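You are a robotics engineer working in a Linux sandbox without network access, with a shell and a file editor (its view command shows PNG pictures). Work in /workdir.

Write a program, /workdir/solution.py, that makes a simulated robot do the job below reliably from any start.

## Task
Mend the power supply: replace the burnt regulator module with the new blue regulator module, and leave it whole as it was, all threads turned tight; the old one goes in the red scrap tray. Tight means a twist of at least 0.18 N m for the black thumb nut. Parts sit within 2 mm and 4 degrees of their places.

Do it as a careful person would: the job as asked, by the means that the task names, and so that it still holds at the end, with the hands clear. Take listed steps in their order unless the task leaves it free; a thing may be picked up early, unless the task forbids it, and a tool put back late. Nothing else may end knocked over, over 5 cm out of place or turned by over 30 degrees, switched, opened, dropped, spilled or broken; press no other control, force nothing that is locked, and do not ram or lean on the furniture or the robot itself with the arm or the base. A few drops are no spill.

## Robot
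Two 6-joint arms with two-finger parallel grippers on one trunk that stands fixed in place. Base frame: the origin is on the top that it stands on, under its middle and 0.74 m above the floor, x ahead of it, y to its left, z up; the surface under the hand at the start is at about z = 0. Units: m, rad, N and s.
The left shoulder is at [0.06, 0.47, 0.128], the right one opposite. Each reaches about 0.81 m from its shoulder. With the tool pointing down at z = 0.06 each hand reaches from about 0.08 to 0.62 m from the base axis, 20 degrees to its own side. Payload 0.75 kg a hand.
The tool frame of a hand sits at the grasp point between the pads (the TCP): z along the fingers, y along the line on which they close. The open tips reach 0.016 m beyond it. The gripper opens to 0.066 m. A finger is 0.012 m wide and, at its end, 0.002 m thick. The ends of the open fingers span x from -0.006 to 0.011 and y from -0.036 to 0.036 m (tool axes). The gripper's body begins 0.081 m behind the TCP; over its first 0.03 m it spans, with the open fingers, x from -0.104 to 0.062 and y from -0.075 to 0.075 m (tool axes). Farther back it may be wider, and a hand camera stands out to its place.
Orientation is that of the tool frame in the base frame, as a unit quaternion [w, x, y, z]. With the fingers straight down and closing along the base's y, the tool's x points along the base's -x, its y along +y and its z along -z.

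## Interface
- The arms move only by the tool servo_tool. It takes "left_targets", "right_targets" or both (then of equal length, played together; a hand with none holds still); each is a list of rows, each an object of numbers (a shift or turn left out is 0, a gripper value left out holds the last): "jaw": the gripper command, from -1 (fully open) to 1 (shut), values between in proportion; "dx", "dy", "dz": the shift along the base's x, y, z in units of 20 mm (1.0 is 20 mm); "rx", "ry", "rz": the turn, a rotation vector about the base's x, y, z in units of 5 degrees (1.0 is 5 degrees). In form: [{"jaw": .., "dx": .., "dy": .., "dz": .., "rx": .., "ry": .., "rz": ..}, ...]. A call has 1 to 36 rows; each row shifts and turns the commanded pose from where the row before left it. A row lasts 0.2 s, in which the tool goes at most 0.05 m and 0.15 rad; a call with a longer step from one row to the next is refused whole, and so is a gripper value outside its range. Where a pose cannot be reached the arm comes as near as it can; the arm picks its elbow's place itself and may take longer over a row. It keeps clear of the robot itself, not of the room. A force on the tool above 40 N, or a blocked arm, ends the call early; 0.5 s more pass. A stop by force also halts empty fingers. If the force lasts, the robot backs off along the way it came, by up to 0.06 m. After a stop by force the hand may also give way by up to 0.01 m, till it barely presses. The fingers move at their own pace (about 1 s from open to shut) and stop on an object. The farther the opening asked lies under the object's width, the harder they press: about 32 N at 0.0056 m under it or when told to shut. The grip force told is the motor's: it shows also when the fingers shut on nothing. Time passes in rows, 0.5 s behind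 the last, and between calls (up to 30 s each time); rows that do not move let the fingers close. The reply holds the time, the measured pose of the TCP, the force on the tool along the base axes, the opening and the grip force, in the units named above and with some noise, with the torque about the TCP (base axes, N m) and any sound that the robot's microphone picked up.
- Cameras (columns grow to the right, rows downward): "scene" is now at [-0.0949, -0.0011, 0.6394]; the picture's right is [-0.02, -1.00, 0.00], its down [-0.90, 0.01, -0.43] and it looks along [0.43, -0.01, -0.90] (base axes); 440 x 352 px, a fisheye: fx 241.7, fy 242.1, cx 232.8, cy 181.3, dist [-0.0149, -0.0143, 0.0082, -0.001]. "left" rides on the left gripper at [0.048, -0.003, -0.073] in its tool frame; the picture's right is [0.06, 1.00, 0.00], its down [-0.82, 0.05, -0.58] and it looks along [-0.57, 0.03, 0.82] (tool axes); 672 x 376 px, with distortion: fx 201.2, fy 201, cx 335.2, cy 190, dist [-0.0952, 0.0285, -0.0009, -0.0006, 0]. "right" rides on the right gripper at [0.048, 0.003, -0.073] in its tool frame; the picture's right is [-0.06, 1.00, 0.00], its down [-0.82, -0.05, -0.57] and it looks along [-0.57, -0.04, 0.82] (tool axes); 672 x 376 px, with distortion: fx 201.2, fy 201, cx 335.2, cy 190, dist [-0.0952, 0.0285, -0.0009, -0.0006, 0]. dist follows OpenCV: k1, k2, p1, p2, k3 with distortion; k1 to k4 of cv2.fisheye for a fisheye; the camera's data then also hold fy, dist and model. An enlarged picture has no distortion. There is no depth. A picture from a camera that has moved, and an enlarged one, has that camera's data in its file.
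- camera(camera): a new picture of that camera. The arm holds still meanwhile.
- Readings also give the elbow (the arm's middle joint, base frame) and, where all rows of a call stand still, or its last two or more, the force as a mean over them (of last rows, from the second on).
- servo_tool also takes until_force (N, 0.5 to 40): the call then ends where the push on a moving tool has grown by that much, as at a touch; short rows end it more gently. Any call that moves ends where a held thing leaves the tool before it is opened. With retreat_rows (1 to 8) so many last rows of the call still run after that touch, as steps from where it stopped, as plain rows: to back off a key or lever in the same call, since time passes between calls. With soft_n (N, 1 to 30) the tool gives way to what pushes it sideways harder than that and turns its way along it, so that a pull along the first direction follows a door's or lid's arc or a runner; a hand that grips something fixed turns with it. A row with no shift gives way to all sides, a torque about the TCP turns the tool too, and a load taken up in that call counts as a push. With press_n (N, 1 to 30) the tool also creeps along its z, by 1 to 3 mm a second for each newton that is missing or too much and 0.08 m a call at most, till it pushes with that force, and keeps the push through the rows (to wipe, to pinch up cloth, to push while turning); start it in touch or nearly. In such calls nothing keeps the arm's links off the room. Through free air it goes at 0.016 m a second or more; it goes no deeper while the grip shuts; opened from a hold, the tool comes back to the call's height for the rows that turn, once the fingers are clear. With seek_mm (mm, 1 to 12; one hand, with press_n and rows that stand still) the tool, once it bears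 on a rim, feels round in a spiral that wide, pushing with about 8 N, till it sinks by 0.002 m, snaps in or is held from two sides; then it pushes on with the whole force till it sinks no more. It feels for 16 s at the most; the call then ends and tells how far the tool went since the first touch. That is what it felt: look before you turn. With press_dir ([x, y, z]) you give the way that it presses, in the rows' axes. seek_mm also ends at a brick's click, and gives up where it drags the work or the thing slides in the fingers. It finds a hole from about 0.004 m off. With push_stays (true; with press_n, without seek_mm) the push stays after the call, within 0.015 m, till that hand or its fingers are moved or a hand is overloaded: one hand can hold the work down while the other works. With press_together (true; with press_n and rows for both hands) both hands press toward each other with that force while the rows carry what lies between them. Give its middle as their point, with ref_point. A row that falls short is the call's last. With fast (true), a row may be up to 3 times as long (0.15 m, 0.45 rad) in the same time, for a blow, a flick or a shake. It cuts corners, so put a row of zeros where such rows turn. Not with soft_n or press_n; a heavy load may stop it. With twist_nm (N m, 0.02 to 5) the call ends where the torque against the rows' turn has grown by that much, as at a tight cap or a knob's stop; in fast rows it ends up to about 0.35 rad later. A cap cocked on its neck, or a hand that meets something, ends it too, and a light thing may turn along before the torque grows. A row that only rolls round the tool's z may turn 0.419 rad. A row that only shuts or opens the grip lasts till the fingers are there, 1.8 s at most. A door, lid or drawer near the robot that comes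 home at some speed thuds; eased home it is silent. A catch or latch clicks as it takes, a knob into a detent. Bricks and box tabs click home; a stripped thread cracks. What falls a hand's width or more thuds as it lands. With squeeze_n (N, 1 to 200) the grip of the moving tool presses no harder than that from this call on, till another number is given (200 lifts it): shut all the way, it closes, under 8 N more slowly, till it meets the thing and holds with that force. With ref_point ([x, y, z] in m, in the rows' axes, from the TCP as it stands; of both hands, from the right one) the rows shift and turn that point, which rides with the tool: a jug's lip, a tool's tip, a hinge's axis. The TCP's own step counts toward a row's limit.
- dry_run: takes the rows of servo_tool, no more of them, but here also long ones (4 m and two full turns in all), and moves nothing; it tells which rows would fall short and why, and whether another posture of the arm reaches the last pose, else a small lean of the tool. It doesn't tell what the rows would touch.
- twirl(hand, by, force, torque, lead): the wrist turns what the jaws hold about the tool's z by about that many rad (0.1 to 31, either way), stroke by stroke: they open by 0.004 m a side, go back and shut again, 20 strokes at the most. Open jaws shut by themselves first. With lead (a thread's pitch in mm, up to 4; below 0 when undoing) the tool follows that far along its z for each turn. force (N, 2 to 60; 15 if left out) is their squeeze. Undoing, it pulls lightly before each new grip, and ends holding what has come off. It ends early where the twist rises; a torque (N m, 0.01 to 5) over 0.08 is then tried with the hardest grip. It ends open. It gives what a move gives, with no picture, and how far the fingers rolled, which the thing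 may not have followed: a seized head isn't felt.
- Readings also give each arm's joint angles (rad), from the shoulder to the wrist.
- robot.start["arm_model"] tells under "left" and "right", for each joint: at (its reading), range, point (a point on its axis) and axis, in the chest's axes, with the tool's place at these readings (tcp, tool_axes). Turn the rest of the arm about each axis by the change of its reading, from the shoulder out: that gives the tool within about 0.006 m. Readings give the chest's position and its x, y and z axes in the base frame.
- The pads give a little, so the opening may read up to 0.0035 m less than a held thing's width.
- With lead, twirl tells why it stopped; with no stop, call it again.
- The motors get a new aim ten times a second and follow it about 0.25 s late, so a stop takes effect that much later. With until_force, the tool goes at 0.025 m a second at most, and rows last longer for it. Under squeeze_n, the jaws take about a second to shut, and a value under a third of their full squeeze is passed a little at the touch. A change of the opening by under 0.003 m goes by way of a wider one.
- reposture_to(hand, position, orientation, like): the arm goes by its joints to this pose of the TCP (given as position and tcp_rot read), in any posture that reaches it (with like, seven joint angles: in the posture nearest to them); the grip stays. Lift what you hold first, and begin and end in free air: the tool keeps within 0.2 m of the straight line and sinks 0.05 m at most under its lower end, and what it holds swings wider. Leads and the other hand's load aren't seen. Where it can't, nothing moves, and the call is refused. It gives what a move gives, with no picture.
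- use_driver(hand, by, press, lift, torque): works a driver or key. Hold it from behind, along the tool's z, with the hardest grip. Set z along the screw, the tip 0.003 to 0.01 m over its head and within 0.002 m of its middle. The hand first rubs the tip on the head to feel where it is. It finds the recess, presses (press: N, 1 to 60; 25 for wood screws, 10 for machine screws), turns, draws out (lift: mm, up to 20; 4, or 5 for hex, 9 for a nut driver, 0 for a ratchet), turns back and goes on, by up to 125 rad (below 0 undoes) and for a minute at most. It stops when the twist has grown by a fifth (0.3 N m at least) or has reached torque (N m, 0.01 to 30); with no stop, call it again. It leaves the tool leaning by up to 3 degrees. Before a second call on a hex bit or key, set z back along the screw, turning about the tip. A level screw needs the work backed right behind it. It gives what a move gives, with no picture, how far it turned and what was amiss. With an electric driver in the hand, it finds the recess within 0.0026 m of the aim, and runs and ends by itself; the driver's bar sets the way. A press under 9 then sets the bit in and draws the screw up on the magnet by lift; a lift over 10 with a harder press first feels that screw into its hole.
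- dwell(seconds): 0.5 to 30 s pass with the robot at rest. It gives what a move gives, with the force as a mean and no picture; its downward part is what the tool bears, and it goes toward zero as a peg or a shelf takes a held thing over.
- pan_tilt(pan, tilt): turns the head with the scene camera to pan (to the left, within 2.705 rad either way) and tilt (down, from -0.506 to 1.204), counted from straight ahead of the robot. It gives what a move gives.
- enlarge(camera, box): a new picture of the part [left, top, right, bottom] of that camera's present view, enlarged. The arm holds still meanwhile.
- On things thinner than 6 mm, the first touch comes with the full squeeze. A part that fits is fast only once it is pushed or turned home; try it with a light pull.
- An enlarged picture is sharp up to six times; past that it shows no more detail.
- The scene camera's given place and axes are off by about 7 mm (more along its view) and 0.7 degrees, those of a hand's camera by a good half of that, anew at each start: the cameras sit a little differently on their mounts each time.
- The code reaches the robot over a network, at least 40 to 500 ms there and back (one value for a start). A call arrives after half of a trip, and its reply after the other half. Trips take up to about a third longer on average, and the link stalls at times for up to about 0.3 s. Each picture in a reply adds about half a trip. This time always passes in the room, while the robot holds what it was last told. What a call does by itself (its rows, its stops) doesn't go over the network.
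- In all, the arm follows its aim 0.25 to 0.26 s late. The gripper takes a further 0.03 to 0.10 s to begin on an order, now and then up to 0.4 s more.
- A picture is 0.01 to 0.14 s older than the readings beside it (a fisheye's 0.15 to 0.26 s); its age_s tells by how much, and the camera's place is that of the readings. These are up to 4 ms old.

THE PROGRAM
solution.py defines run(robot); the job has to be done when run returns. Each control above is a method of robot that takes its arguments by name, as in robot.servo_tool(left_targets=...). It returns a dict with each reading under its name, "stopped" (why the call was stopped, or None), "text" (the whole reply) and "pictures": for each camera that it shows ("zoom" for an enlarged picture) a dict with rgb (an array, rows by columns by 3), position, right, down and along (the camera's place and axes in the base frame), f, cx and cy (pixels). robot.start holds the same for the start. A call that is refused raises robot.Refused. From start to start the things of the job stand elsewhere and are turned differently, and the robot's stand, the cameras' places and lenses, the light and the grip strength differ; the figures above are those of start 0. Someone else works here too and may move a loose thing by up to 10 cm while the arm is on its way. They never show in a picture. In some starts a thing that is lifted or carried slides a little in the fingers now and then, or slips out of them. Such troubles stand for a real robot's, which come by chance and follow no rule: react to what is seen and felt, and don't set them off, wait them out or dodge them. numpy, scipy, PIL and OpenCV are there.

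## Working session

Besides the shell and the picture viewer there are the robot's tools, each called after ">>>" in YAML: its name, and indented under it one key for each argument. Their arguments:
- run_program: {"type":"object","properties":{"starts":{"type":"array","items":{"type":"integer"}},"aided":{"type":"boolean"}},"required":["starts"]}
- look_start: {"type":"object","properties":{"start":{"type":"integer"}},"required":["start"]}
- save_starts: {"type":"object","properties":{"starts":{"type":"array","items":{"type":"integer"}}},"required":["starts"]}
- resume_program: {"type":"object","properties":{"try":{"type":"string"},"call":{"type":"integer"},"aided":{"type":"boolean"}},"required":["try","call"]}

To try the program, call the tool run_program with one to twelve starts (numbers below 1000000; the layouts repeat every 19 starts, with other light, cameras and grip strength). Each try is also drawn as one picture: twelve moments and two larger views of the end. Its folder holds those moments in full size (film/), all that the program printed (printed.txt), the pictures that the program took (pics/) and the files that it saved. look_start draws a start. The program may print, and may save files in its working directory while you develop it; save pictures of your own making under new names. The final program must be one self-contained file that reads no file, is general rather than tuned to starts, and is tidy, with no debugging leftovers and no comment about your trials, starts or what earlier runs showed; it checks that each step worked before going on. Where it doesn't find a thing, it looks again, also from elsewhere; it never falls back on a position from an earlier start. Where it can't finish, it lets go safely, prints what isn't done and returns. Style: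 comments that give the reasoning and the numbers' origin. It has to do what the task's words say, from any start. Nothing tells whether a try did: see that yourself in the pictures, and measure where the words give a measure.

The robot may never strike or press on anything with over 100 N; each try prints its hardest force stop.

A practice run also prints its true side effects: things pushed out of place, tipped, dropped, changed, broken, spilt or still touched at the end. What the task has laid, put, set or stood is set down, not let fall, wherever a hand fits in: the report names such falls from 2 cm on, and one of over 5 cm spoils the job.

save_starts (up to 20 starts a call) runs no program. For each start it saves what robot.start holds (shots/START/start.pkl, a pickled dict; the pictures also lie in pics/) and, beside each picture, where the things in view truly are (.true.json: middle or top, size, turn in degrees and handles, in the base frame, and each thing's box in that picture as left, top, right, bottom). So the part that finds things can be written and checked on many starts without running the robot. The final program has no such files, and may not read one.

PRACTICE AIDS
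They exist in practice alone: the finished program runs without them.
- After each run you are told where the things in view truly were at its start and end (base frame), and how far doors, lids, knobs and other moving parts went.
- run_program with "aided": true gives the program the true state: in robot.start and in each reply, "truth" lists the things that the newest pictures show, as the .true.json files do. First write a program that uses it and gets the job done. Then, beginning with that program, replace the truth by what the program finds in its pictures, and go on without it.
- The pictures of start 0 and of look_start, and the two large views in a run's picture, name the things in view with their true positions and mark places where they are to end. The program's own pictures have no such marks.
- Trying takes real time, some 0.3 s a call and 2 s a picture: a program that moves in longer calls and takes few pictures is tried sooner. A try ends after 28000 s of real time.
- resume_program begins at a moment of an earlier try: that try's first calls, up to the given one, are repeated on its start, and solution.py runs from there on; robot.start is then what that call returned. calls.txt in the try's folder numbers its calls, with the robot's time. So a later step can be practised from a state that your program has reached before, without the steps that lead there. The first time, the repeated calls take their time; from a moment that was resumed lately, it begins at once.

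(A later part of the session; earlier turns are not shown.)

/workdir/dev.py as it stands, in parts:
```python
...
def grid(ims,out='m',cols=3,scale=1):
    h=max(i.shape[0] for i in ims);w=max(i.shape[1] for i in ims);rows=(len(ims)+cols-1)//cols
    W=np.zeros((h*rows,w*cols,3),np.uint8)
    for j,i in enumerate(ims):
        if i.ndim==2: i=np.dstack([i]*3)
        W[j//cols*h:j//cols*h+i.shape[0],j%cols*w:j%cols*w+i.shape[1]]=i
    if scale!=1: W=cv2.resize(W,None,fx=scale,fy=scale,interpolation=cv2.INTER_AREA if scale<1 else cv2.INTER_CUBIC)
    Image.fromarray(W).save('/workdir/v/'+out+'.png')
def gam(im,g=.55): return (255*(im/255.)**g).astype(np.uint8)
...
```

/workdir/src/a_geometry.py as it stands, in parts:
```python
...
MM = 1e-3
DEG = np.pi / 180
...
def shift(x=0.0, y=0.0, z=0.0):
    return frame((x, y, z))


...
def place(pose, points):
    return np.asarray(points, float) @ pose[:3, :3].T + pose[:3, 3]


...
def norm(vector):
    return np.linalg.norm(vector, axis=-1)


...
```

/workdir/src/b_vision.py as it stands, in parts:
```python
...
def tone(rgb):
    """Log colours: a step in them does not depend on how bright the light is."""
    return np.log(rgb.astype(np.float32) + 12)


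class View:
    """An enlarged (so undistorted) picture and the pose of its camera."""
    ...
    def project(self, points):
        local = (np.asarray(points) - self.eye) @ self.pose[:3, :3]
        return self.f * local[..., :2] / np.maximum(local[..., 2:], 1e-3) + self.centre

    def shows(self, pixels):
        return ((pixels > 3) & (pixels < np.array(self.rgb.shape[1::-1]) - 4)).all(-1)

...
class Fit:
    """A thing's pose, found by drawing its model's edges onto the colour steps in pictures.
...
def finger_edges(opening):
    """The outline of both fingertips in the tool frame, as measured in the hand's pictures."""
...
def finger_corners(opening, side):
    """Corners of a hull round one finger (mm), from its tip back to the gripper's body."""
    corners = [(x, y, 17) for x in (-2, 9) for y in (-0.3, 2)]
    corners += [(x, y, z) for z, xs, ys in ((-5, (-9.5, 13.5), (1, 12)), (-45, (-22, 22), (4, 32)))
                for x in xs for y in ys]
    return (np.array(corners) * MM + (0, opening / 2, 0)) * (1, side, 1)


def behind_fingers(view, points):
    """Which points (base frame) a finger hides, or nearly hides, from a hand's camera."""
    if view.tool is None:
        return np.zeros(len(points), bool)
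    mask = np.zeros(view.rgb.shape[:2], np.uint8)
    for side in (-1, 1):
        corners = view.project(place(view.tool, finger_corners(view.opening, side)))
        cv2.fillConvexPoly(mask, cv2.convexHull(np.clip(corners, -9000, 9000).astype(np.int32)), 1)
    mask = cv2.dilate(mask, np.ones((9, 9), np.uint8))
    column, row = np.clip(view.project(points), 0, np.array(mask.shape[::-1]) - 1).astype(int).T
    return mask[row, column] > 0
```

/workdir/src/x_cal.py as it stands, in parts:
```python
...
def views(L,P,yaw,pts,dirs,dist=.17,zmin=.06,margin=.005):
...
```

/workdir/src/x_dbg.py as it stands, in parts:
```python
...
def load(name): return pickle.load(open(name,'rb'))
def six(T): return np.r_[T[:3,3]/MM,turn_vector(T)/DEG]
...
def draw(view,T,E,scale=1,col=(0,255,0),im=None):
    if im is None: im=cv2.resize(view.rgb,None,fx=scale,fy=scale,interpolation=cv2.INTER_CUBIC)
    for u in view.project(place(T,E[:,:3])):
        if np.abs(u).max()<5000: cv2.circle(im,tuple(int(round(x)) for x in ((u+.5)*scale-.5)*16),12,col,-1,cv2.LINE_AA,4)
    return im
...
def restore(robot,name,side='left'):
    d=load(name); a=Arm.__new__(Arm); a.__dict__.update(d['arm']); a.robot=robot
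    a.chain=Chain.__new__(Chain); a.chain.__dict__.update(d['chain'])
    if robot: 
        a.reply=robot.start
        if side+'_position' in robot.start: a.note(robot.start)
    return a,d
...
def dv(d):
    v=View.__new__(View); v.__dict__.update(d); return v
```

>>> run_program:
  starts: [2,3,7,10,12,15]
  aided: true

```text
start 2: the program ran to its end; ended at 120 s after 73 calls; force stops 0; side effects: none; picture: runs/022_start2/film.png
truly, at the start (base frame, m): power supply chassis middle [0.298, 0.164, 0.042], turned -100.0 degrees; power supply cover middle [0.298, 0.164, 0.053], turned -100.0 degrees; blue regulator module middle [0.184, 0.231, 0.01], turned 20.0 degrees; black thumb nut middle [0.308, 0.221, 0.079], turned -100.0 degrees; black thumb nut middle [0.288, 0.107, 0.079], turned -100.0 degrees; red scrap tray top [0.279, 0.355, 0.004], turned 77.0 degrees; holding bar middle [0.24, -0.323, 0.018], turned -90.0 degrees; pink bar rest middle [0.24, -0.323, 0.007], turned -90.0 degrees; computer leaflet middle [0.514, -0.198, 0.133], turned -90.0 degrees; red scrap tray middle [0.279, 0.355, 0.014], turned -103.0 degrees; pink module holder middle [0.185, 0.365, 0.011], turned -90.0 degrees; power supply leaflet middle [0.529, 0.312, 0.133], turned -75.0 degrees; green blade fuse middle [0.352, -0.072, 0.024], turned -90.0 degrees
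truly, at the end (base frame, m): power supply chassis middle [0.298, 0.164, 0.042], turned -100.0 degrees; power supply cover middle [0.298, 0.164, 0.053], turned -100.0 degrees; blue regulator module middle [0.184, 0.231, 0.01], turned 20.0 degrees; black thumb nut middle [0.308, 0.221, 0.079], turned -100.0 degrees; black thumb nut middle [0.288, 0.107, 0.079], turned -100.0 degrees; red scrap tray top [0.279, 0.355, 0.004], turned 77.0 degrees; spacer sleeve middle [0.352, 0.022, 0.046], turned 90.0 degrees; program card middle [0.294, -0.027, 0.044], turned -90.0 degrees; sound card middle [0.262, -0.027, 0.044], turned -90.0 degrees; spacer sleeve middle [0.352, -0.024, 0.046], turned 90.0 degrees; processor card middle [0.23, -0.027, 0.044], turned -90.0 degrees; serial card middle [0.198, -0.027, 0.044], turned -90.0 degrees; video card middle [0.166, -0.027, 0.044], turned -90.0 degrees; holding bar middle [0.24, -0.323, 0.018], turned -90.0 degrees; pink card holder middle [0.215, -0.027, 0.018], turned -90.0 degrees; pink peg holder middle [0.352, -0.028, 0.013], turned -90.0 degrees
fingers 1.0 [ 3.65  1.28 -3.76  0.01  0.07  0.  ]
no cover
1.9102109410262815
skip 0.1 0.12 2.9845130209103035
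skip 0.2 0.27 0
skip 0.2 0.27 2.9845130209103035
skip 0.2 0.27 1.57

start 3: the program ran to its end; ended at 130 s after 73 calls; force stops 0; side effects: none; picture: runs/022_start3/film.png
truly, at the start (base frame, m): power supply chassis middle [0.254, 0.08, 0.042], turned -64.0 degrees; power supply cover middle [0.254, 0.08, 0.053], turned -64.0 degrees; blue regulator module middle [0.407, 0.017, 0.01], turned -5.0 degrees; black thumb nut middle [0.229, 0.132, 0.079], turned -64.0 degrees; black thumb nut middle [0.279, 0.027, 0.079], turned -64.0 degrees; red scrap tray top [0.427, 0.232, 0.004], turned 79.0 degrees; serial card middle [0.298, -0.127, 0.044], turned -90.0 degrees; video card middle [0.266, -0.127, 0.044], turned -90.0 degrees; processor card middle [0.33, -0.127, 0.044], turned -90.0 degrees; memory card middle [0.234, -0.127, 0.044], turned -90.0 degrees; sound card middle [0.362, -0.127, 0.044], turned -90.0 degrees; program card middle [0.394, -0.127, 0.044], turned -90.0 degrees; pink card holder middle [0.315, -0.127, 0.018], turned -90.0 degrees; spacer sleeve middle [0.452, -0.078, 0.046], turned 90.0 degrees; spacer sleeve middle [0.452, -0.124, 0.046], turned 90.0 degrees; green blade fuse middle [0.452, -0.172, 0.024], turned -90.0 degrees
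truly, at the end (base frame, m): power supply chassis middle [0.254, 0.08, 0.042], turned -64.0 degrees; power supply cover middle [0.254, 0.08, 0.053], turned -64.0 degrees; blue regulator module middle [0.407, 0.017, 0.01], turned -5.0 degrees; black thumb nut middle [0.229, 0.132, 0.079], turned -64.0 degrees; black thumb nut middle [0.279, 0.027, 0.079], turned -64.0 degrees; red scrap tray top [0.427, 0.232, 0.004], turned 79.0 degrees; pink module holder middle [0.285, 0.265, 0.011], turned -90.0 degrees; red scrap tray middle [0.427, 0.232, 0.014], turned -101.0 degrees; holding bar middle [0.34, -0.423, 0.018], turned -90.0 degrees; pink bar rest middle [0.34, -0.423, 0.007], turned -90.0 degrees; spacer sleeve middle [0.452, -0.078, 0.046], turned 90.0 degrees; serial card middle [0.298, -0.127, 0.044], turned -90.0 degrees; power supply leaflet middle [0.6, 0.206, 0.133], turned -92.0 degrees; processor card middle [0.33, -0.127, 0.044], turned -90.0 degrees; video card middle [0.266, -0.127, 0.044], turned -90.0 degrees; sound card middle [0.362, -0.127, 0.044], turned -90.0 degrees
fingers 0.34782608695652173 [ 7.52 -0.43 -5.51 -0.    0.05  0.08]
1.9531021933422323
skip 0.1 0.12 2.9845130209103035
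skip 0.2 0.27 0
skip 0.2 0.27 2.9845130209103035
skip 0.2 0.27 1.57

start 7: the program ran to its end; ended at 125 s after 73 calls; force stops 0; side effects: none; picture: runs/022_start7/film.png
truly, at the start (base frame, m): power supply chassis middle [0.206, 0.076, 0.042], turned -94.0 degrees; power supply cover middle [0.206, 0.076, 0.053], turned -94.0 degrees; blue regulator module middle [0.244, 0.376, 0.01], turned 157.0 degrees; black thumb nut middle [0.211, 0.134, 0.079], turned -94.0 degrees; black thumb nut middle [0.202, 0.018, 0.079], turned -94.0 degrees; red scrap tray top [0.389, 0.232, 0.004], turned 10.0 degrees; holding bar middle [0.29, -0.423, 0.018], turned -90.0 degrees; pink bar rest middle [0.29, -0.423, 0.007], turned -90.0 degrees; computer leaflet middle [0.564, -0.298, 0.133], turned -90.0 degrees; pink module holder middle [0.235, 0.265, 0.011], turned -90.0 degrees; green blade fuse middle [0.402, -0.172, 0.024], turned -90.0 degrees; red scrap tray middle [0.389, 0.232, 0.014], turned -170.0 degrees; program card middle [0.344, -0.127, 0.044], turned -90.0 degrees; spacer sleeve middle [0.402, -0.124, 0.046], turned 90.0 degrees; sound card middle [0.312, -0.127, 0.044], turned -90.0 degrees; pink peg holder middle [0.402, -0.128, 0.013], turned -90.0 degrees
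truly, at the end (base frame, m): power supply chassis middle [0.206, 0.076, 0.042], turned -94.0 degrees; power supply cover middle [0.206, 0.076, 0.053], turned -94.0 degrees; blue regulator module middle [0.244, 0.376, 0.01], turned 157.0 degrees; black thumb nut middle [0.211, 0.134, 0.079], turned -94.0 degrees; black thumb nut middle [0.202, 0.018, 0.079], turned -94.0 degrees; red scrap tray top [0.389, 0.232, 0.004], turned 10.0 degrees; red scrap tray middle [0.389, 0.232, 0.014], turned -170.0 degrees; pink module holder middle [0.235, 0.265, 0.011], turned -90.0 degrees; holding bar middle [0.29, -0.423, 0.018], turned -90.0 degrees; pink bar rest middle [0.29, -0.423, 0.007], turned -90.0 degrees; spacer sleeve middle [0.402, -0.078, 0.046], turned 90.0 degrees; power supply leaflet middle [0.599, 0.202, 0.133], turned -91.0 degrees; sound card middle [0.312, -0.127, 0.044], turned -90.0 degrees; processor card middle [0.28, -0.127, 0.044], turned -90.0 degrees; program card middle [0.344, -0.127, 0.044], turned -90.0 degrees; serial card middle [0.248, -0.127, 0.044], turned -90.0 degrees
fingers 1.0 [-2.42 -0.26  4.57 -0.16  0.03  0.31]
3.0423248533113783
skip 0.1 0.12 2.9845130209103035
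skip 0.2 0.27 0
skip 0.2 0.27 2.9845130209103035
skip 0.2 0.27 1.57

start 10: the program ran to its end; ended at 138 s after 73 calls; force stops 0; side effects: none; picture: runs/022_start10/film.png
truly, at the start (base frame, m): power supply chassis middle [0.202, 0.102, 0.042], turned -54.0 degrees; power supply cover middle [0.202, 0.102, 0.053], turned -54.0 degrees; blue regulator module middle [0.409, 0.232, 0.01], turned 0.0 degrees; black thumb nut middle [0.168, 0.149, 0.079], turned -54.0 degrees; black thumb nut middle [0.235, 0.055, 0.079], turned -54.0 degrees; red scrap tray top [0.417, 0.105, 0.004], turned -78.0 degrees; holding bar middle [0.34, -0.423, 0.018], turned -90.0 degrees; pink bar rest middle [0.34, -0.423, 0.007], turned -90.0 degrees; pink module holder middle [0.408, 0.287, 0.011], turned -105.0 degrees; computer leaflet middle [0.614, -0.298, 0.133], turned -90.0 degrees; power supply leaflet middle [0.63, 0.242, 0.133], turned -79.0 degrees; red scrap tray middle [0.417, 0.105, 0.014], turned 102.0 degrees; green blade fuse middle [0.452, -0.172, 0.024], turned -90.0 degrees; program card middle [0.394, -0.127, 0.044], turned -90.0 degrees; sound card middle [0.362, -0.127, 0.044], turned -90.0 degrees; processor card middle [0.33, -0.127, 0.044], turned -90.0 degrees
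truly, at the end (base frame, m): power supply chassis middle [0.202, 0.102, 0.042], turned -54.0 degrees; power supply cover middle [0.202, 0.102, 0.053], turned -54.0 degrees; blue regulator module middle [0.409, 0.232, 0.01], turned 0.0 degrees; black thumb nut middle [0.168, 0.149, 0.079], turned -54.0 degrees; black thumb nut middle [0.235, 0.055, 0.079], turned -54.0 degrees; red scrap tray top [0.417, 0.105, 0.004], turned -78.0 degrees; red scrap tray middle [0.417, 0.105, 0.014], turned 102.0 degrees; holding bar middle [0.34, -0.423, 0.018], turned -90.0 degrees; pink module holder middle [0.408, 0.287, 0.011], turned -105.0 degrees; pink bar rest middle [0.34, -0.423, 0.007], turned -90.0 degrees; spacer sleeve middle [0.452, -0.078, 0.046], turned 90.0 degrees; serial card middle [0.298, -0.127, 0.044], turned -90.0 degrees; processor card middle [0.33, -0.127, 0.044], turned -90.0 degrees; video card middle [0.266, -0.127, 0.044], turned -90.0 degrees; sound card middle [0.362, -0.127, 0.044], turned -90.0 degrees; memory card middle [0.234, -0.127, 0.044], turned -90.0 degrees
fingers 0.32608695652173914 [-1.59  1.5  -2.33  0.01  0.06 -0.05]
2.33329695414567
skip 0.1 0.12 2.9845130209103035
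skip 0.2 0.27 0
skip 0.2 0.27 2.9845130209103035
skip 0.2 0.27 1.57

start 12: the program ran to its end; ended at 142 s after 73 calls; force stops 0; side effects: none; picture: runs/022_start12/film.png
truly, at the start (base frame, m): power supply chassis middle [0.315, 0.053, 0.042], turned -137.0 degrees; power supply cover middle [0.315, 0.053, 0.053], turned -137.0 degrees; blue regulator module middle [0.143, 0.302, 0.01], turned -143.0 degrees; black thumb nut middle [0.358, 0.092, 0.079], turned -137.0 degrees; black thumb nut middle [0.273, 0.013, 0.079], turned -137.0 degrees; red scrap tray top [0.407, 0.221, 0.004], turned 81.0 degrees; sound card middle [0.362, -0.127, 0.044], turned -90.0 degrees; processor card middle [0.33, -0.127, 0.044], turned -90.0 degrees; program card middle [0.394, -0.127, 0.044], turned -90.0 degrees; serial card middle [0.298, -0.127, 0.044], turned -90.0 degrees; video card middle [0.266, -0.127, 0.044], turned -90.0 degrees; spacer sleeve middle [0.452, -0.078, 0.046], turned 90.0 degrees; spacer sleeve middle [0.452, -0.124, 0.046], turned 90.0 degrees; memory card middle [0.234, -0.127, 0.044], turned -90.0 degrees; pink card holder middle [0.315, -0.127, 0.018], turned -90.0 degrees; green blade fuse middle [0.452, -0.172, 0.024], turned -90.0 degrees
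truly, at the end (base frame, m): power supply chassis middle [0.315, 0.053, 0.042], turned -137.0 degrees; power supply cover middle [0.315, 0.053, 0.053], turned -137.0 degrees; blue regulator module middle [0.143, 0.302, 0.01], turned -143.0 degrees; black thumb nut middle [0.358, 0.092, 0.079], turned -137.0 degrees; black thumb nut middle [0.273, 0.013, 0.079], turned -137.0 degrees; red scrap tray top [0.407, 0.221, 0.004], turned 81.0 degrees; pink module holder middle [0.285, 0.265, 0.011], turned -90.0 degrees; red scrap tray middle [0.407, 0.221, 0.014], turned -99.0 degrees; holding bar middle [0.34, -0.423, 0.018], turned -90.0 degrees; pink bar rest middle [0.34, -0.423, 0.007], turned -90.0 degrees; spacer sleeve middle [0.452, -0.078, 0.046], turned 90.0 degrees; serial card middle [0.298, -0.127, 0.044], turned -90.0 degrees; processor card middle [0.33, -0.127, 0.044], turned -90.0 degrees; video card middle [0.266, -0.127, 0.044], turned -90.0 degrees; sound card middle [0.362, -0.127, 0.044], turned -90.0 degrees; power supply leaflet middle [0.613, 0.218, 0.133], turned -102.0 degrees
fingers 0.11956521739130435 [  0.89  -0.96 -10.79  -0.02   0.01   0.01]
no cover
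1.1689030843936283
skip 0.1 0.12 2.9845130209103035
skip 0.2 0.27 0
skip 0.2 0.27 2.9845130209103035
skip 0.2 0.27 1.57

start 15: the program ran to its end; ended at 94 s after 61 calls; force stops 0; side effects: none; picture: runs/022_start15/film.png
truly, at the start (base frame, m): power supply chassis middle [0.29, 0.037, 0.042], turned -88.0 degrees; power supply cover middle [0.29, 0.037, 0.053], turned -88.0 degrees; blue regulator module middle [0.437, 0.025, 0.01], turned 91.0 degrees; black thumb nut middle [0.288, 0.095, 0.079], turned -88.0 degrees; black thumb nut middle [0.292, -0.021, 0.079], turned -88.0 degrees; red scrap tray top [0.419, 0.23, 0.004], turned -84.0 degrees; serial card middle [0.298, -0.127, 0.044], turned -90.0 degrees; video card middle [0.266, -0.127, 0.044], turned -90.0 degrees; processor card middle [0.33, -0.127, 0.044], turned -90.0 degrees; memory card middle [0.234, -0.127, 0.044], turned -90.0 degrees; sound card middle [0.362, -0.127, 0.044], turned -90.0 degrees; program card middle [0.394, -0.127, 0.044], turned -90.0 degrees; pink module holder middle [0.285, 0.266, 0.011], turned -90.0 degrees; pink card holder middle [0.315, -0.127, 0.018], turned -90.0 degrees; red scrap tray middle [0.419, 0.23, 0.014], turned 96.0 degrees; spacer sleeve middle [0.452, -0.077, 0.046], turned 90.0 degrees
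truly, at the end (base frame, m): power supply chassis middle [0.29, 0.037, 0.042], turned -88.0 degrees; power supply cover middle [0.29, 0.037, 0.053], turned -88.0 degrees; blue regulator module middle [0.437, 0.025, 0.01], turned 91.0 degrees; black thumb nut middle [0.288, 0.095, 0.079], turned -88.0 degrees; black thumb nut middle [0.292, -0.021, 0.079], turned -88.0 degrees; red scrap tray top [0.419, 0.23, 0.004], turned -84.0 degrees; pink module holder middle [0.285, 0.266, 0.011], turned -90.0 degrees; red scrap tray middle [0.419, 0.23, 0.014], turned 96.0 degrees; holding bar middle [0.34, -0.422, 0.018], turned -90.0 degrees; pink bar rest middle [0.34, -0.422, 0.007], turned -90.0 degrees; spacer sleeve middle [0.452, -0.077, 0.046], turned 90.0 degrees; serial card middle [0.298, -0.127, 0.044], turned -90.0 degrees; processor card middle [0.33, -0.127, 0.044], turned -90.0 degrees; video card middle [0.266, -0.127, 0.044], turned -90.0 degrees; sound card middle [0.362, -0.127, 0.044], turned -90.0 degrees; memory card middle [0.234, -0.127, 0.044], turned -90.0 degrees
fingers 0.33695652173913043 [ 3.26 -3.2   3.14  0.03 -0.02  0.01]
2.4446969935562093
skip 0.4 0.3 2.9845130209103035
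skip 0.4 0.1 2.9845130209103035
skip 0.26 0 2.9845130209103035
skip 0.1 0.12 2.9845130209103035
skip 0.2 0.27 0
skip 0.2 0.27 2.9845130209103035
skip 0.2 0.27 1.57
skip 0.3 0.15 2.9845130209103035
```

```bash
cd /workdir && ls runs/022_start3/pics | head -30; cat > t17.py <<'E'
from dev import *
ims=[]
for s in (2,3,7,10,12,15):
    f=sorted(glob.glob(f'runs/022_start{s}/pics/*zoom.png'))[3]; ims.append(gam(np.array(Image.open(f).convert('RGB')),.7))
grid(ims,cols=3)
d=load('runs/022_start3/survey.pkl')
grid([w[3]['rgb'] for w in d['W']],'m2',cols=4,scale=.72)
grid([v['rgb'] for s in (3,15) for v in load(f'runs/022_start{s}/survey.pkl')['S']],'m3',cols=3)
print([(v['f'],v['centre']) for v in d['S']],d['W'][0][3]['f'])
E
python3 t17.py
```

```text
000_left.json
000_left.png
000_right.json
000_right.png
000_scene.json
000_scene.png
008_zoom.json
008_zoom.png
009_zoom.json
009_zoom.png
010_zoom.json
010_zoom.png
011_scene.json
011_scene.png
017_zoom.json
017_zoom.png
018_zoom.json
018_zoom.png
021_zoom.json
021_zoom.png
025_zoom.json
025_zoom.png
029_zoom.json
029_zoom.png
033_zoom.json
033_zoom.png
037_zoom.json
037_zoom.png
041_zoom.json
041_zoom.png
[(241.7, array([225.8, 243.2])), (697.5, array([386. , 380.8])), (690.4, array([ 39.5, 380.3]))] 188.3
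```

View /workdir/v/m.png

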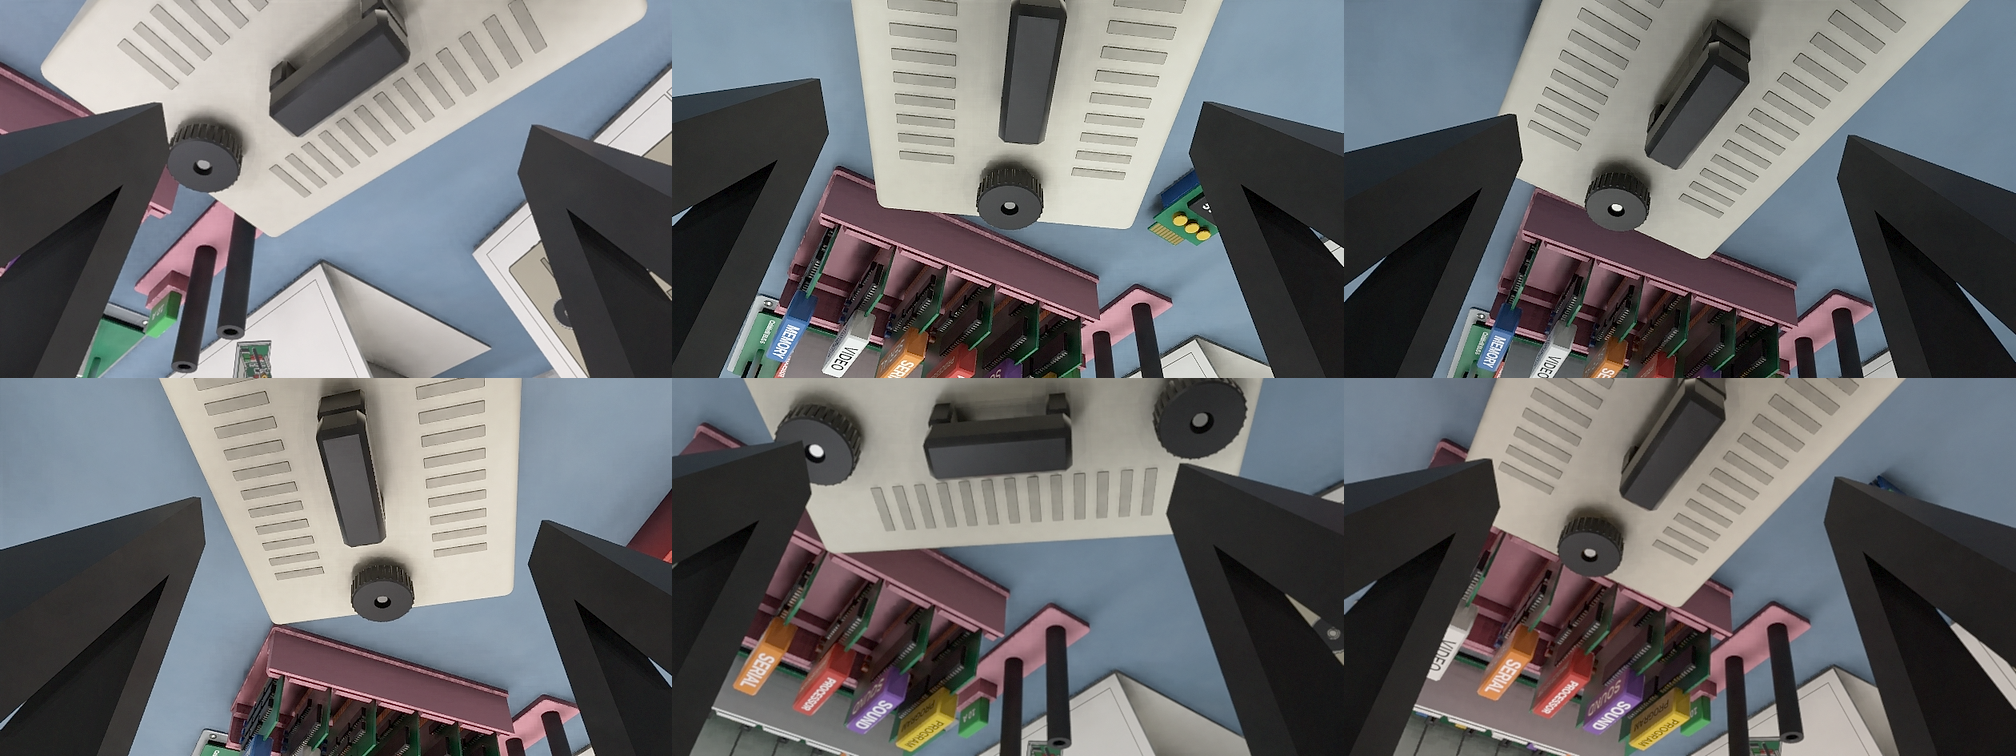

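View /workdir/v/m2.png

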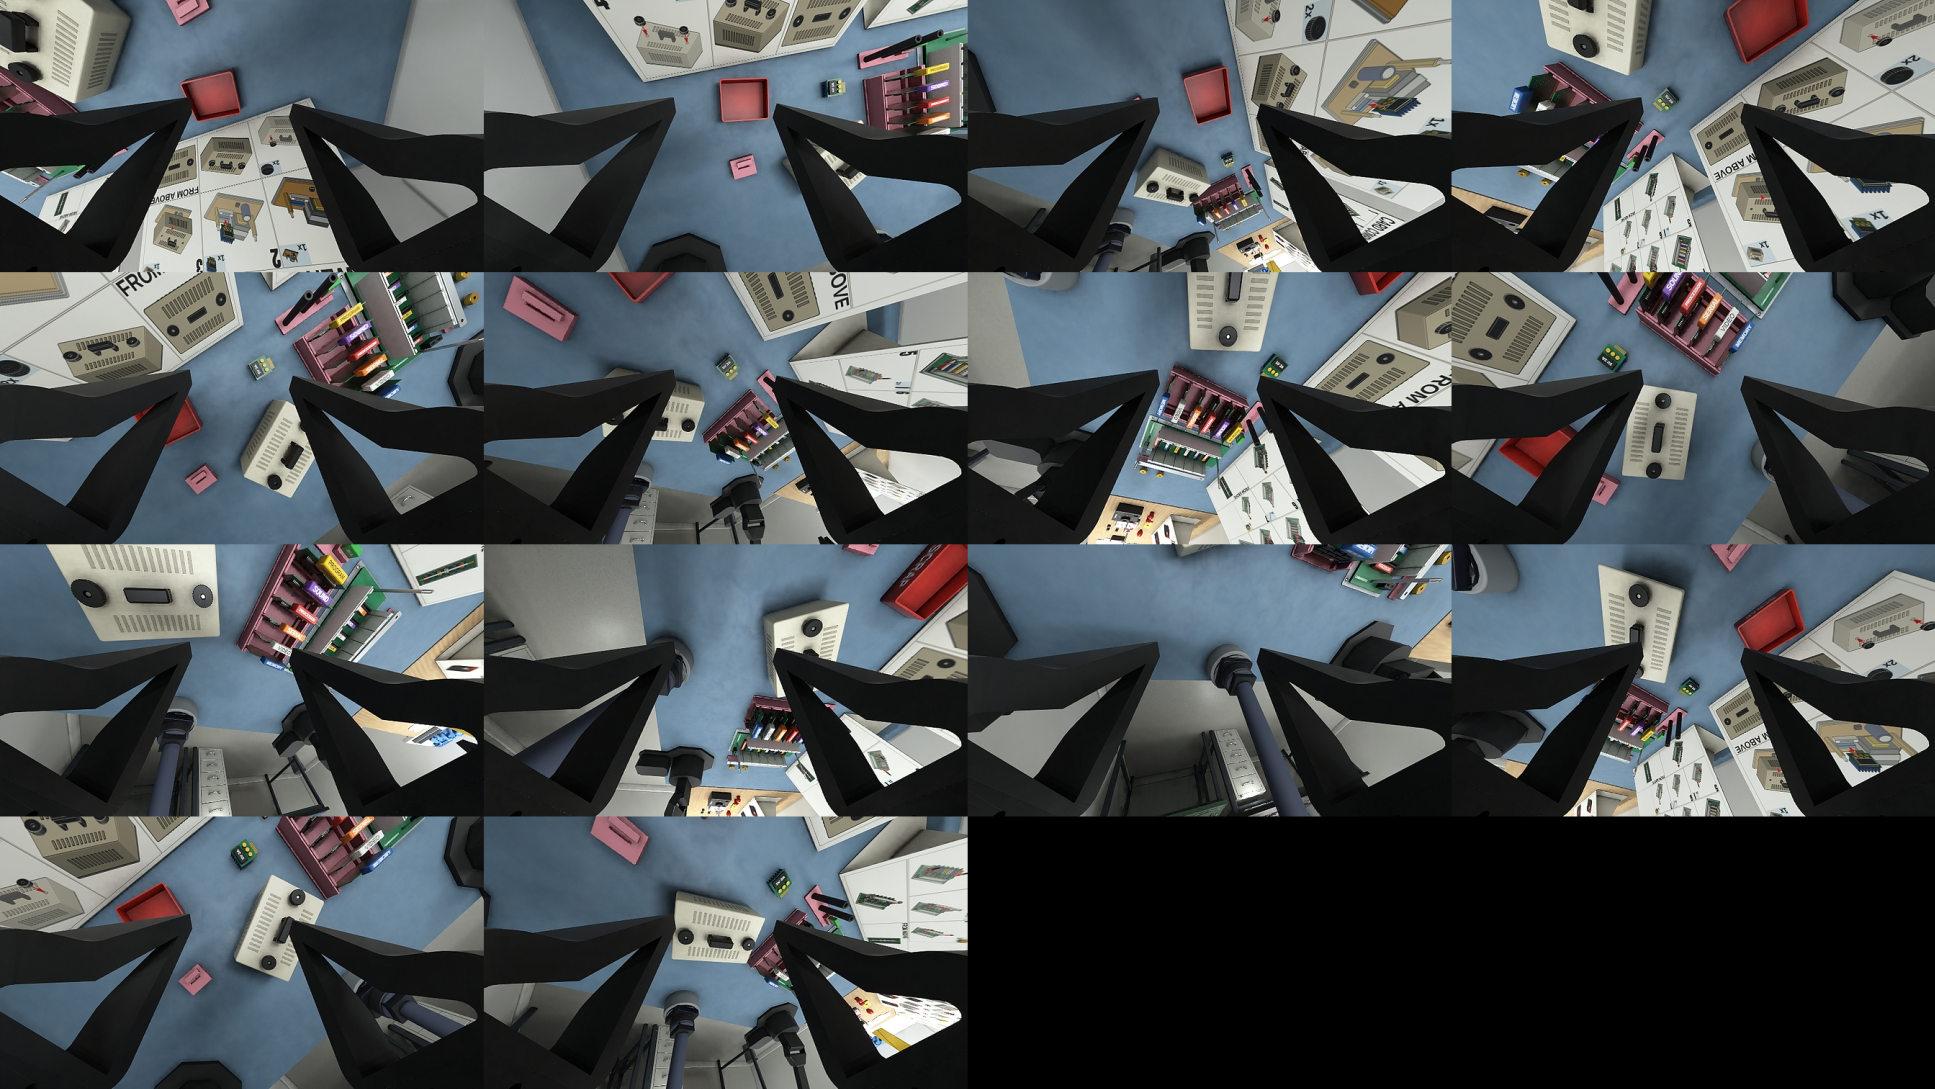

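View /workdir/v/m3.png

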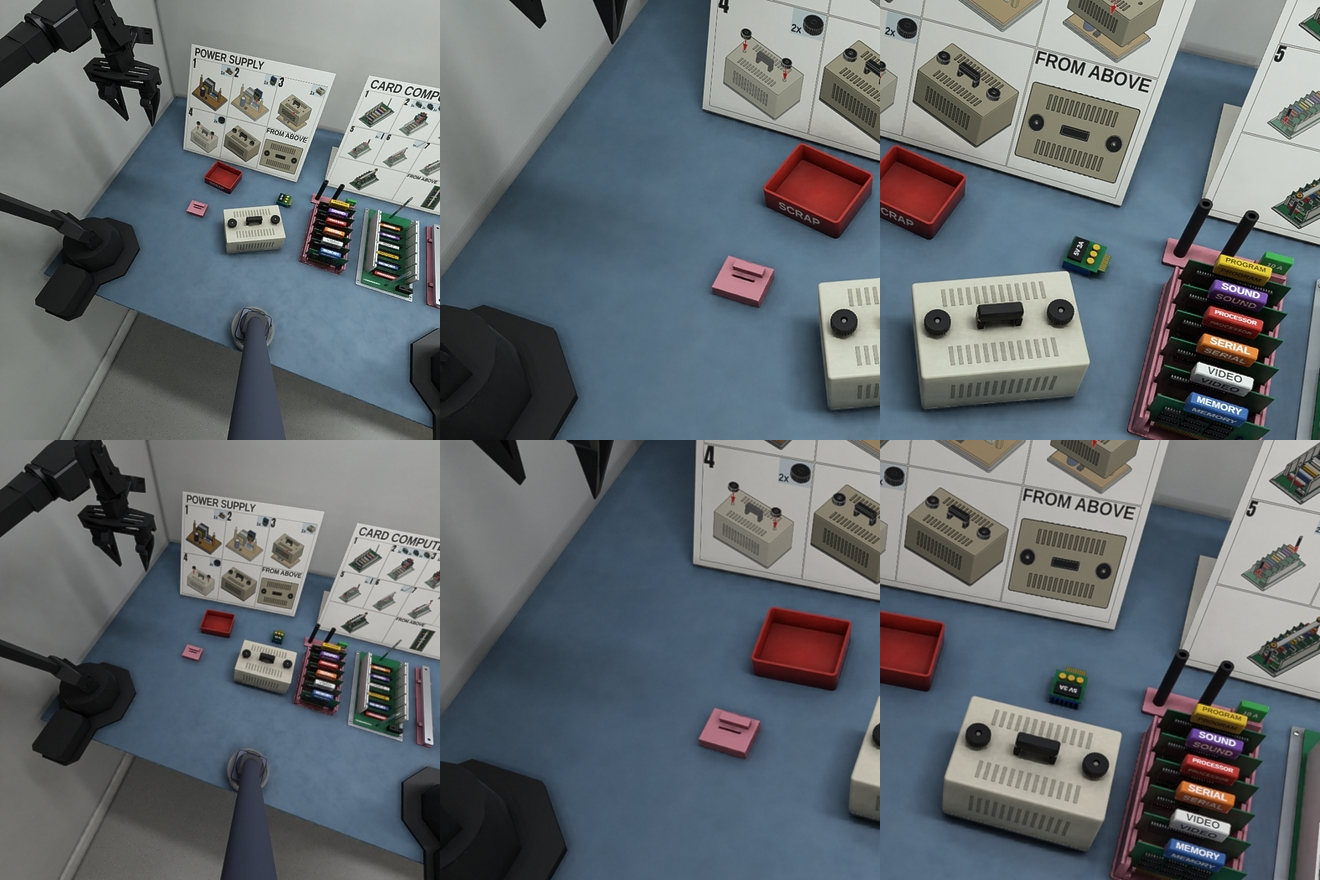

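```bash
cd /workdir && cat > t18.py <<'E'
from dev import *
import json
ims=[]
for s in (2,3,7,10,12,15):
    L,d=restore(None,f'runs/022_start{s}/survey.pkl')
    f=sorted(glob.glob(f'runs/022_start{s}/pics/*zoom.png'))[3]; p=json.load(open(f[:-3]+'json')); p['rgb']=np.array(Image.open(f).convert('RGB'))
    v=View(p,L.told_mount,np.eye(4),None,.066); E=finger_edges(.066); t=time.time()
    fits=[Fit([v],shift(x*MM,y*MM),lambda *_:E,np.array([4,2.5,1.5,.6,.3])*MM,(5*MM,)*3+(.2*DEG,)*3) for x in(-6,0,6) for y in(-5,0,5)]
    b=max(fits,key=lambda f:f.share); print(s,np.round([f.share for f in fits],2),six(b.pose),time.time()-t)
    ims.append(draw(v,b.pose,E))
grid(ims)
E
python3 t18.py
cat > t19.py <<'E'
from dev import *
for s in (2,3,7,10,12,15):
    d=load(f'runs/022_start{s}/survey.pkl')
    for v in (dv(d['S'][0]),dv(d['W'][0][3]),dv(d['W'][4][3])):
        t=tone(cv2.GaussianBlur(v.rgb,(0,0),1)).reshape(-1,3); c=np.c_[t[:,2]-t[:,0],t[:,1]-(t[:,0]+t[:,2])/2,t.mean(1)]
        m=c[(c[:,0]>.15)&(c[:,2]>3.7)]; print(s,len(m)/len(c),np.percentile(m,[3,50,97],axis=0).T.ravel())
E
python3 t19.py
```

```text
2 [0.21 0.09 0.22 0.3  1.   0.38 0.18 1.   0.41] [ 3.89  1.24 -4.31  0.    0.08 -0.  ] 0.12548327445983887
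3 [0.17 0.18 0.25 0.26 0.15 0.42 0.42 0.98 0.47] [ 8.41 -0.09 -4.93  0.11 -0.1   0.14] 0.12187528610229492
7 [0.46 1.   0.23 0.47 1.   0.47 0.21 0.11 0.13] [-2.42 -0.25  4.56 -0.14  0.04  0.32] 0.11272478103637695
10 [0.25 0.35 0.99 0.1  0.27 0.99 0.02 0.1  0.07] [-1.64  6.24  1.1  -0.3   0.23  0.52] 0.10677504539489746
12 [0.18 0.09 0.22 0.15 0.24 0.21 0.91 0.39 0.2 ] [10.25 -3.82 -2.15  0.19 -0.14  0.06] 0.10766363143920898
15 [0.09 0.22 0.23 0.34 0.35 0.22 0.85 0.54 0.33] [ 4.26 -3.74  5.09  0.2   0.09 -0.32] 0.10604143142700195
2 0.32130165289256196 [ 0.16  0.23  0.28 -0.09 -0.02 -0.    4.35  4.85  4.96]
2 0.14889219576719576 [ 0.2   0.34  0.39 -0.13 -0.    0.01  4.01  4.76  4.98]
2 0.28219088561350464 [ 0.19  0.33  0.38 -0.03 -0.    0.26  4.13  4.95  5.09]
3 0.283150826446281 [ 0.2   0.33  0.39 -0.04  0.04  0.13  4.06  4.78  5.01]
3 0.24788595993953136 [0.23 0.33 0.39 0.02 0.03 0.05 4.16 4.65 5.09]
3 0.3205467372134039 [0.22 0.34 0.39 0.02 0.04 0.06 4.11 4.77 5.03]
7 0.29673553719008267 [ 0.2   0.32  0.38 -0.06  0.02  0.04  4.01  4.63  4.88]
7 0.2697704081632653 [0.3  0.37 0.43 0.01 0.03 0.05 4.03 4.38 4.69]
7 0.27215608465608465 [0.22 0.36 0.42 0.01 0.03 0.07 4.03 4.6  4.87]
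10 0.24095557851239668 [ 0.17  0.22  0.26 -0.    0.01  0.03  4.35  4.9   5.05]
10 0.28020675862937766 [ 0.23  0.27  0.32 -0.    0.01  0.03  4.27  4.69  4.92]
10 0.2942609914336105 [ 0.2   0.28  0.32 -0.01  0.01  0.17  4.11  4.76  4.92]
12 0.268073347107438 [ 0.19  0.31  0.35 -0.06  0.02  0.04  4.06  4.69  4.85]
12 0.26392431972789115 [0.26 0.35 0.38 0.01 0.02 0.04 4.04 4.43 4.68]
12 0.3213065318720081 [0.23 0.34 0.38 0.   0.02 0.04 4.01 4.69 4.85]
15 0.2777892561983471 [ 0.2   0.35  0.4  -0.06  0.02  0.04  3.99  4.65  4.85]
15 0.2548579617031998 [ 0.23  0.29  0.33 -0.01  0.01  0.03  4.13  4.42  4.71]
15 0.24555933484504913 [ 0.21  0.3   0.33 -0.01  0.01  0.02  4.21  4.66  4.8 ]
```

```bash
cd /workdir && cat > src/e_bench.py <<'E'


# ---------------------------------------------------------------- the bench

def bare_mat(view, doubt):
    """The pixels that show bare mat, at least doubt (an angle) away from anything else."""
    red, green, blue = np.moveaxis(tone(cv2.GaussianBlur(view.rgb, (0, 0), 0.7)), 2, 0)
    colour = np.dstack([blue - red, green - (red + blue) / 2, (red + green + blue) / 3])
    bluish = (colour[..., 0] > 0.13) & (colour[..., 2] > 3.8) & ~finger_mask(view)
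    if bluish.mean() < 0.02:
        return np.zeros(bluish.shape, bool)
    off = colour - np.median(colour[bluish], 0)
    # Shadows keep the mat's hue within these bounds but darken it by up to a half.
    mat = (np.abs(off[..., 0]) < 0.12) & (np.abs(off[..., 1]) < 0.04) & (off[..., 2] > -0.9) & bluish
    mat = cv2.morphologyEx(mat.astype(np.uint8), cv2.MORPH_OPEN, np.ones((5, 5), np.uint8))
    size = 2 * round(doubt * view.f) + 1
    return cv2.erode(mat, cv2.getStructuringElement(cv2.MORPH_ELLIPSE, (size, size))) > 0


class Bench:
    """How high the things on the bench may reach, cell by cell.

    Wherever a camera sees bare mat, all the air along its ray is free. What no ray has
    cleared counts as solid.
    """

    CELL = 4 * MM
    CORNER = np.array([-0.2, -0.28, 0])
    SHAPE = (220, 215, 75)
    FAR = 0.04  # clearances are told up to this

    def __init__(self, views):
        cells = np.moveaxis(np.indices(self.SHAPE[:2]), 0, 2) * self.CELL + self.CORNER[:2]
        heights = np.full(self.SHAPE[:2], np.inf)
        masks = [bare_mat(view, (0.9 if view.tool is None else 0.3) * DEG) for view in views]
        for level in np.arange(0, 0.1, self.CELL):
            for view, mask in zip(views, masks):
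                rest = np.nonzero(np.isinf(heights))
                pixels = view.project(np.insert(cells[rest], 2, level, 1))
                column, row = np.clip(pixels, 0, np.array(mask.shape[::-1]) - 1).round().astype(int).T
                heights[rest] = np.where(mask[row, column] & view.shows(pixels), level, np.inf)
        # The cards in their rack stand 0.09 m high; only the leaflets, which lean back at about
        # 60 degrees, rise above that.
        inland = cv2.distanceTransform((heights > 0).astype(np.uint8), cv2.DIST_L2, 5) * self.CELL
        heights = np.minimum(heights, np.clip(1.9 * inland, 0.09, 0.27))
        self.heights = cv2.morphologyEx(heights.astype(np.float32), cv2.MORPH_CLOSE, np.ones((2, 2), np.uint8))
        self.heights[norm(cells) < 0.04] = 1  # the head's mast
E
python3 - <<'E'
import re
p='/workdir/src/b_vision.py'; s=open(p).read()
i=s.index('def behind_fingers')
s=s[:i]+'''def finger_mask(view):
    """The pixels that a finger hides, or nearly hides, from a hand's camera."""
    mask = np.zeros(view.rgb.shape[:2], np.uint8)
    for side in (-1, 1) if view.tool is not None else ():
        corners = view.project(place(view.tool, finger_corners(view.opening, side)))
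        cv2.fillConvexPoly(mask, cv2.convexHull(np.clip(corners, -9000, 9000).astype(np.int32)), 1)
    return cv2.dilate(mask, np.ones((9, 9), np.uint8)) > 0


def behind_fingers(view, points):
    mask = finger_mask(view)
    column, row = np.clip(view.project(points), 0, np.array(mask.shape[::-1]) - 1).astype(int).T
    return mask[row, column]
'''
open(p,'w').write(s)
E
cat > t19.py <<'E'
from dev import *
ims=[]
def hm(B):
    h=np.clip(B.heights/.12,0,1); im=cv2.applyColorMap((h*255).astype(np.uint8),cv2.COLORMAP_TURBO)[...,::-1].copy(); im[B.heights==0]=255
    return cv2.resize(im[::-1,::-1],None,fx=1.5,fy=1.5,interpolation=cv2.INTER_NEAREST)
for sel in (lambda w:True, lambda w:w[2]==0, lambda w:w[2]==1.57):
  for s in (2,3,7,10,12,15):
    d=load(f'runs/022_start{s}/survey.pkl'); t=time.time()
    B=Bench([dv(d['S'][0])]+[dv(w[3]) for w in d['W'] if sel(w)]); ims.append(hm(B))
  print(time.time()-t)
grid(ims,cols=6)
E
python3 t19.py
```

```text
0.43999528884887695
0.23448634147644043
0.24928951263427734
```

View /workdir/v/m.png

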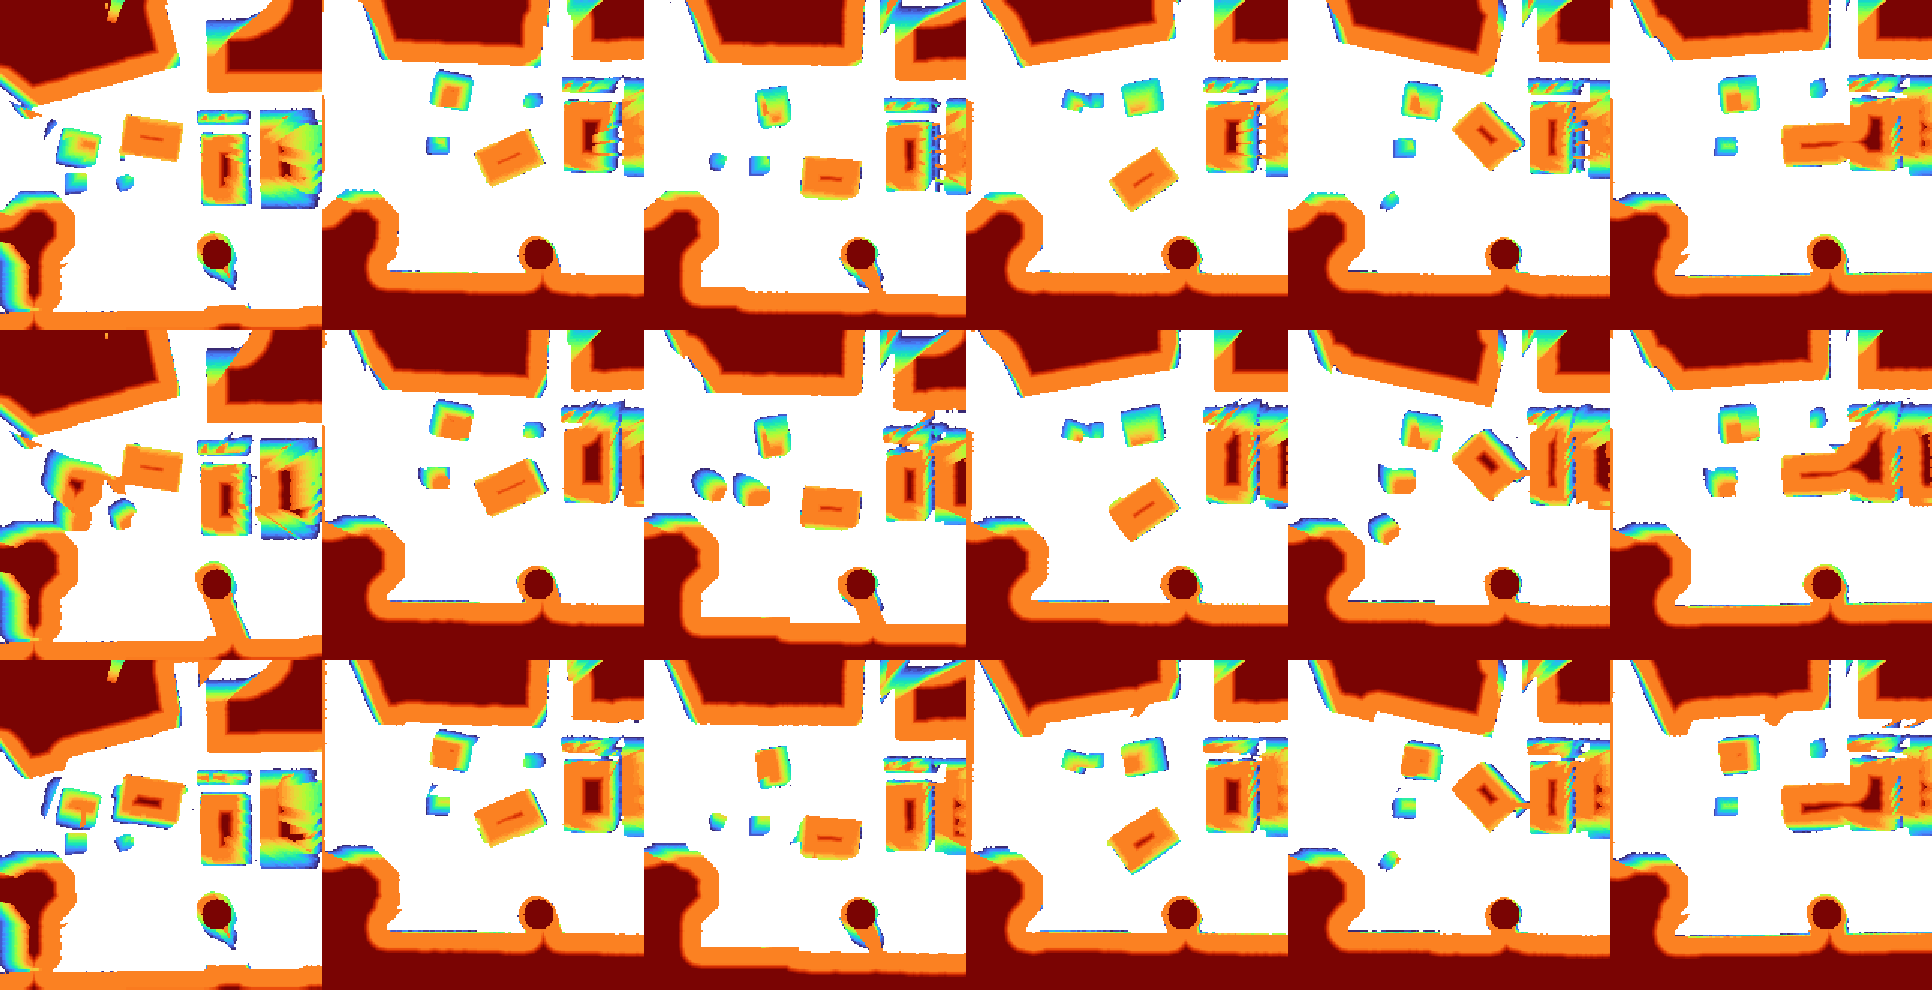

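```bash
cd /workdir
cat > t20.py <<'E'
from dev import *
import json
def zoom(run,i):
    f=sorted(glob.glob(f'runs/{run}/pics/*zoom.png'))[i]; return np.array(Image.open(f).convert('RGB'))
d=load('runs/015_start8/s5.pkl'); W=[dv(v) for v in d['W']]; V=[dv(v) for v in load('runs/020_start8/s6.pkl')['V']]
grid([gam(x,.7) for x in [W[0].rgb,W[6].rgb,W[7].rgb,V[-1].rgb,V[-2].rgb,zoom('022_start3',7)]])
E
python3 t20.py
```

```text
(no output)
```

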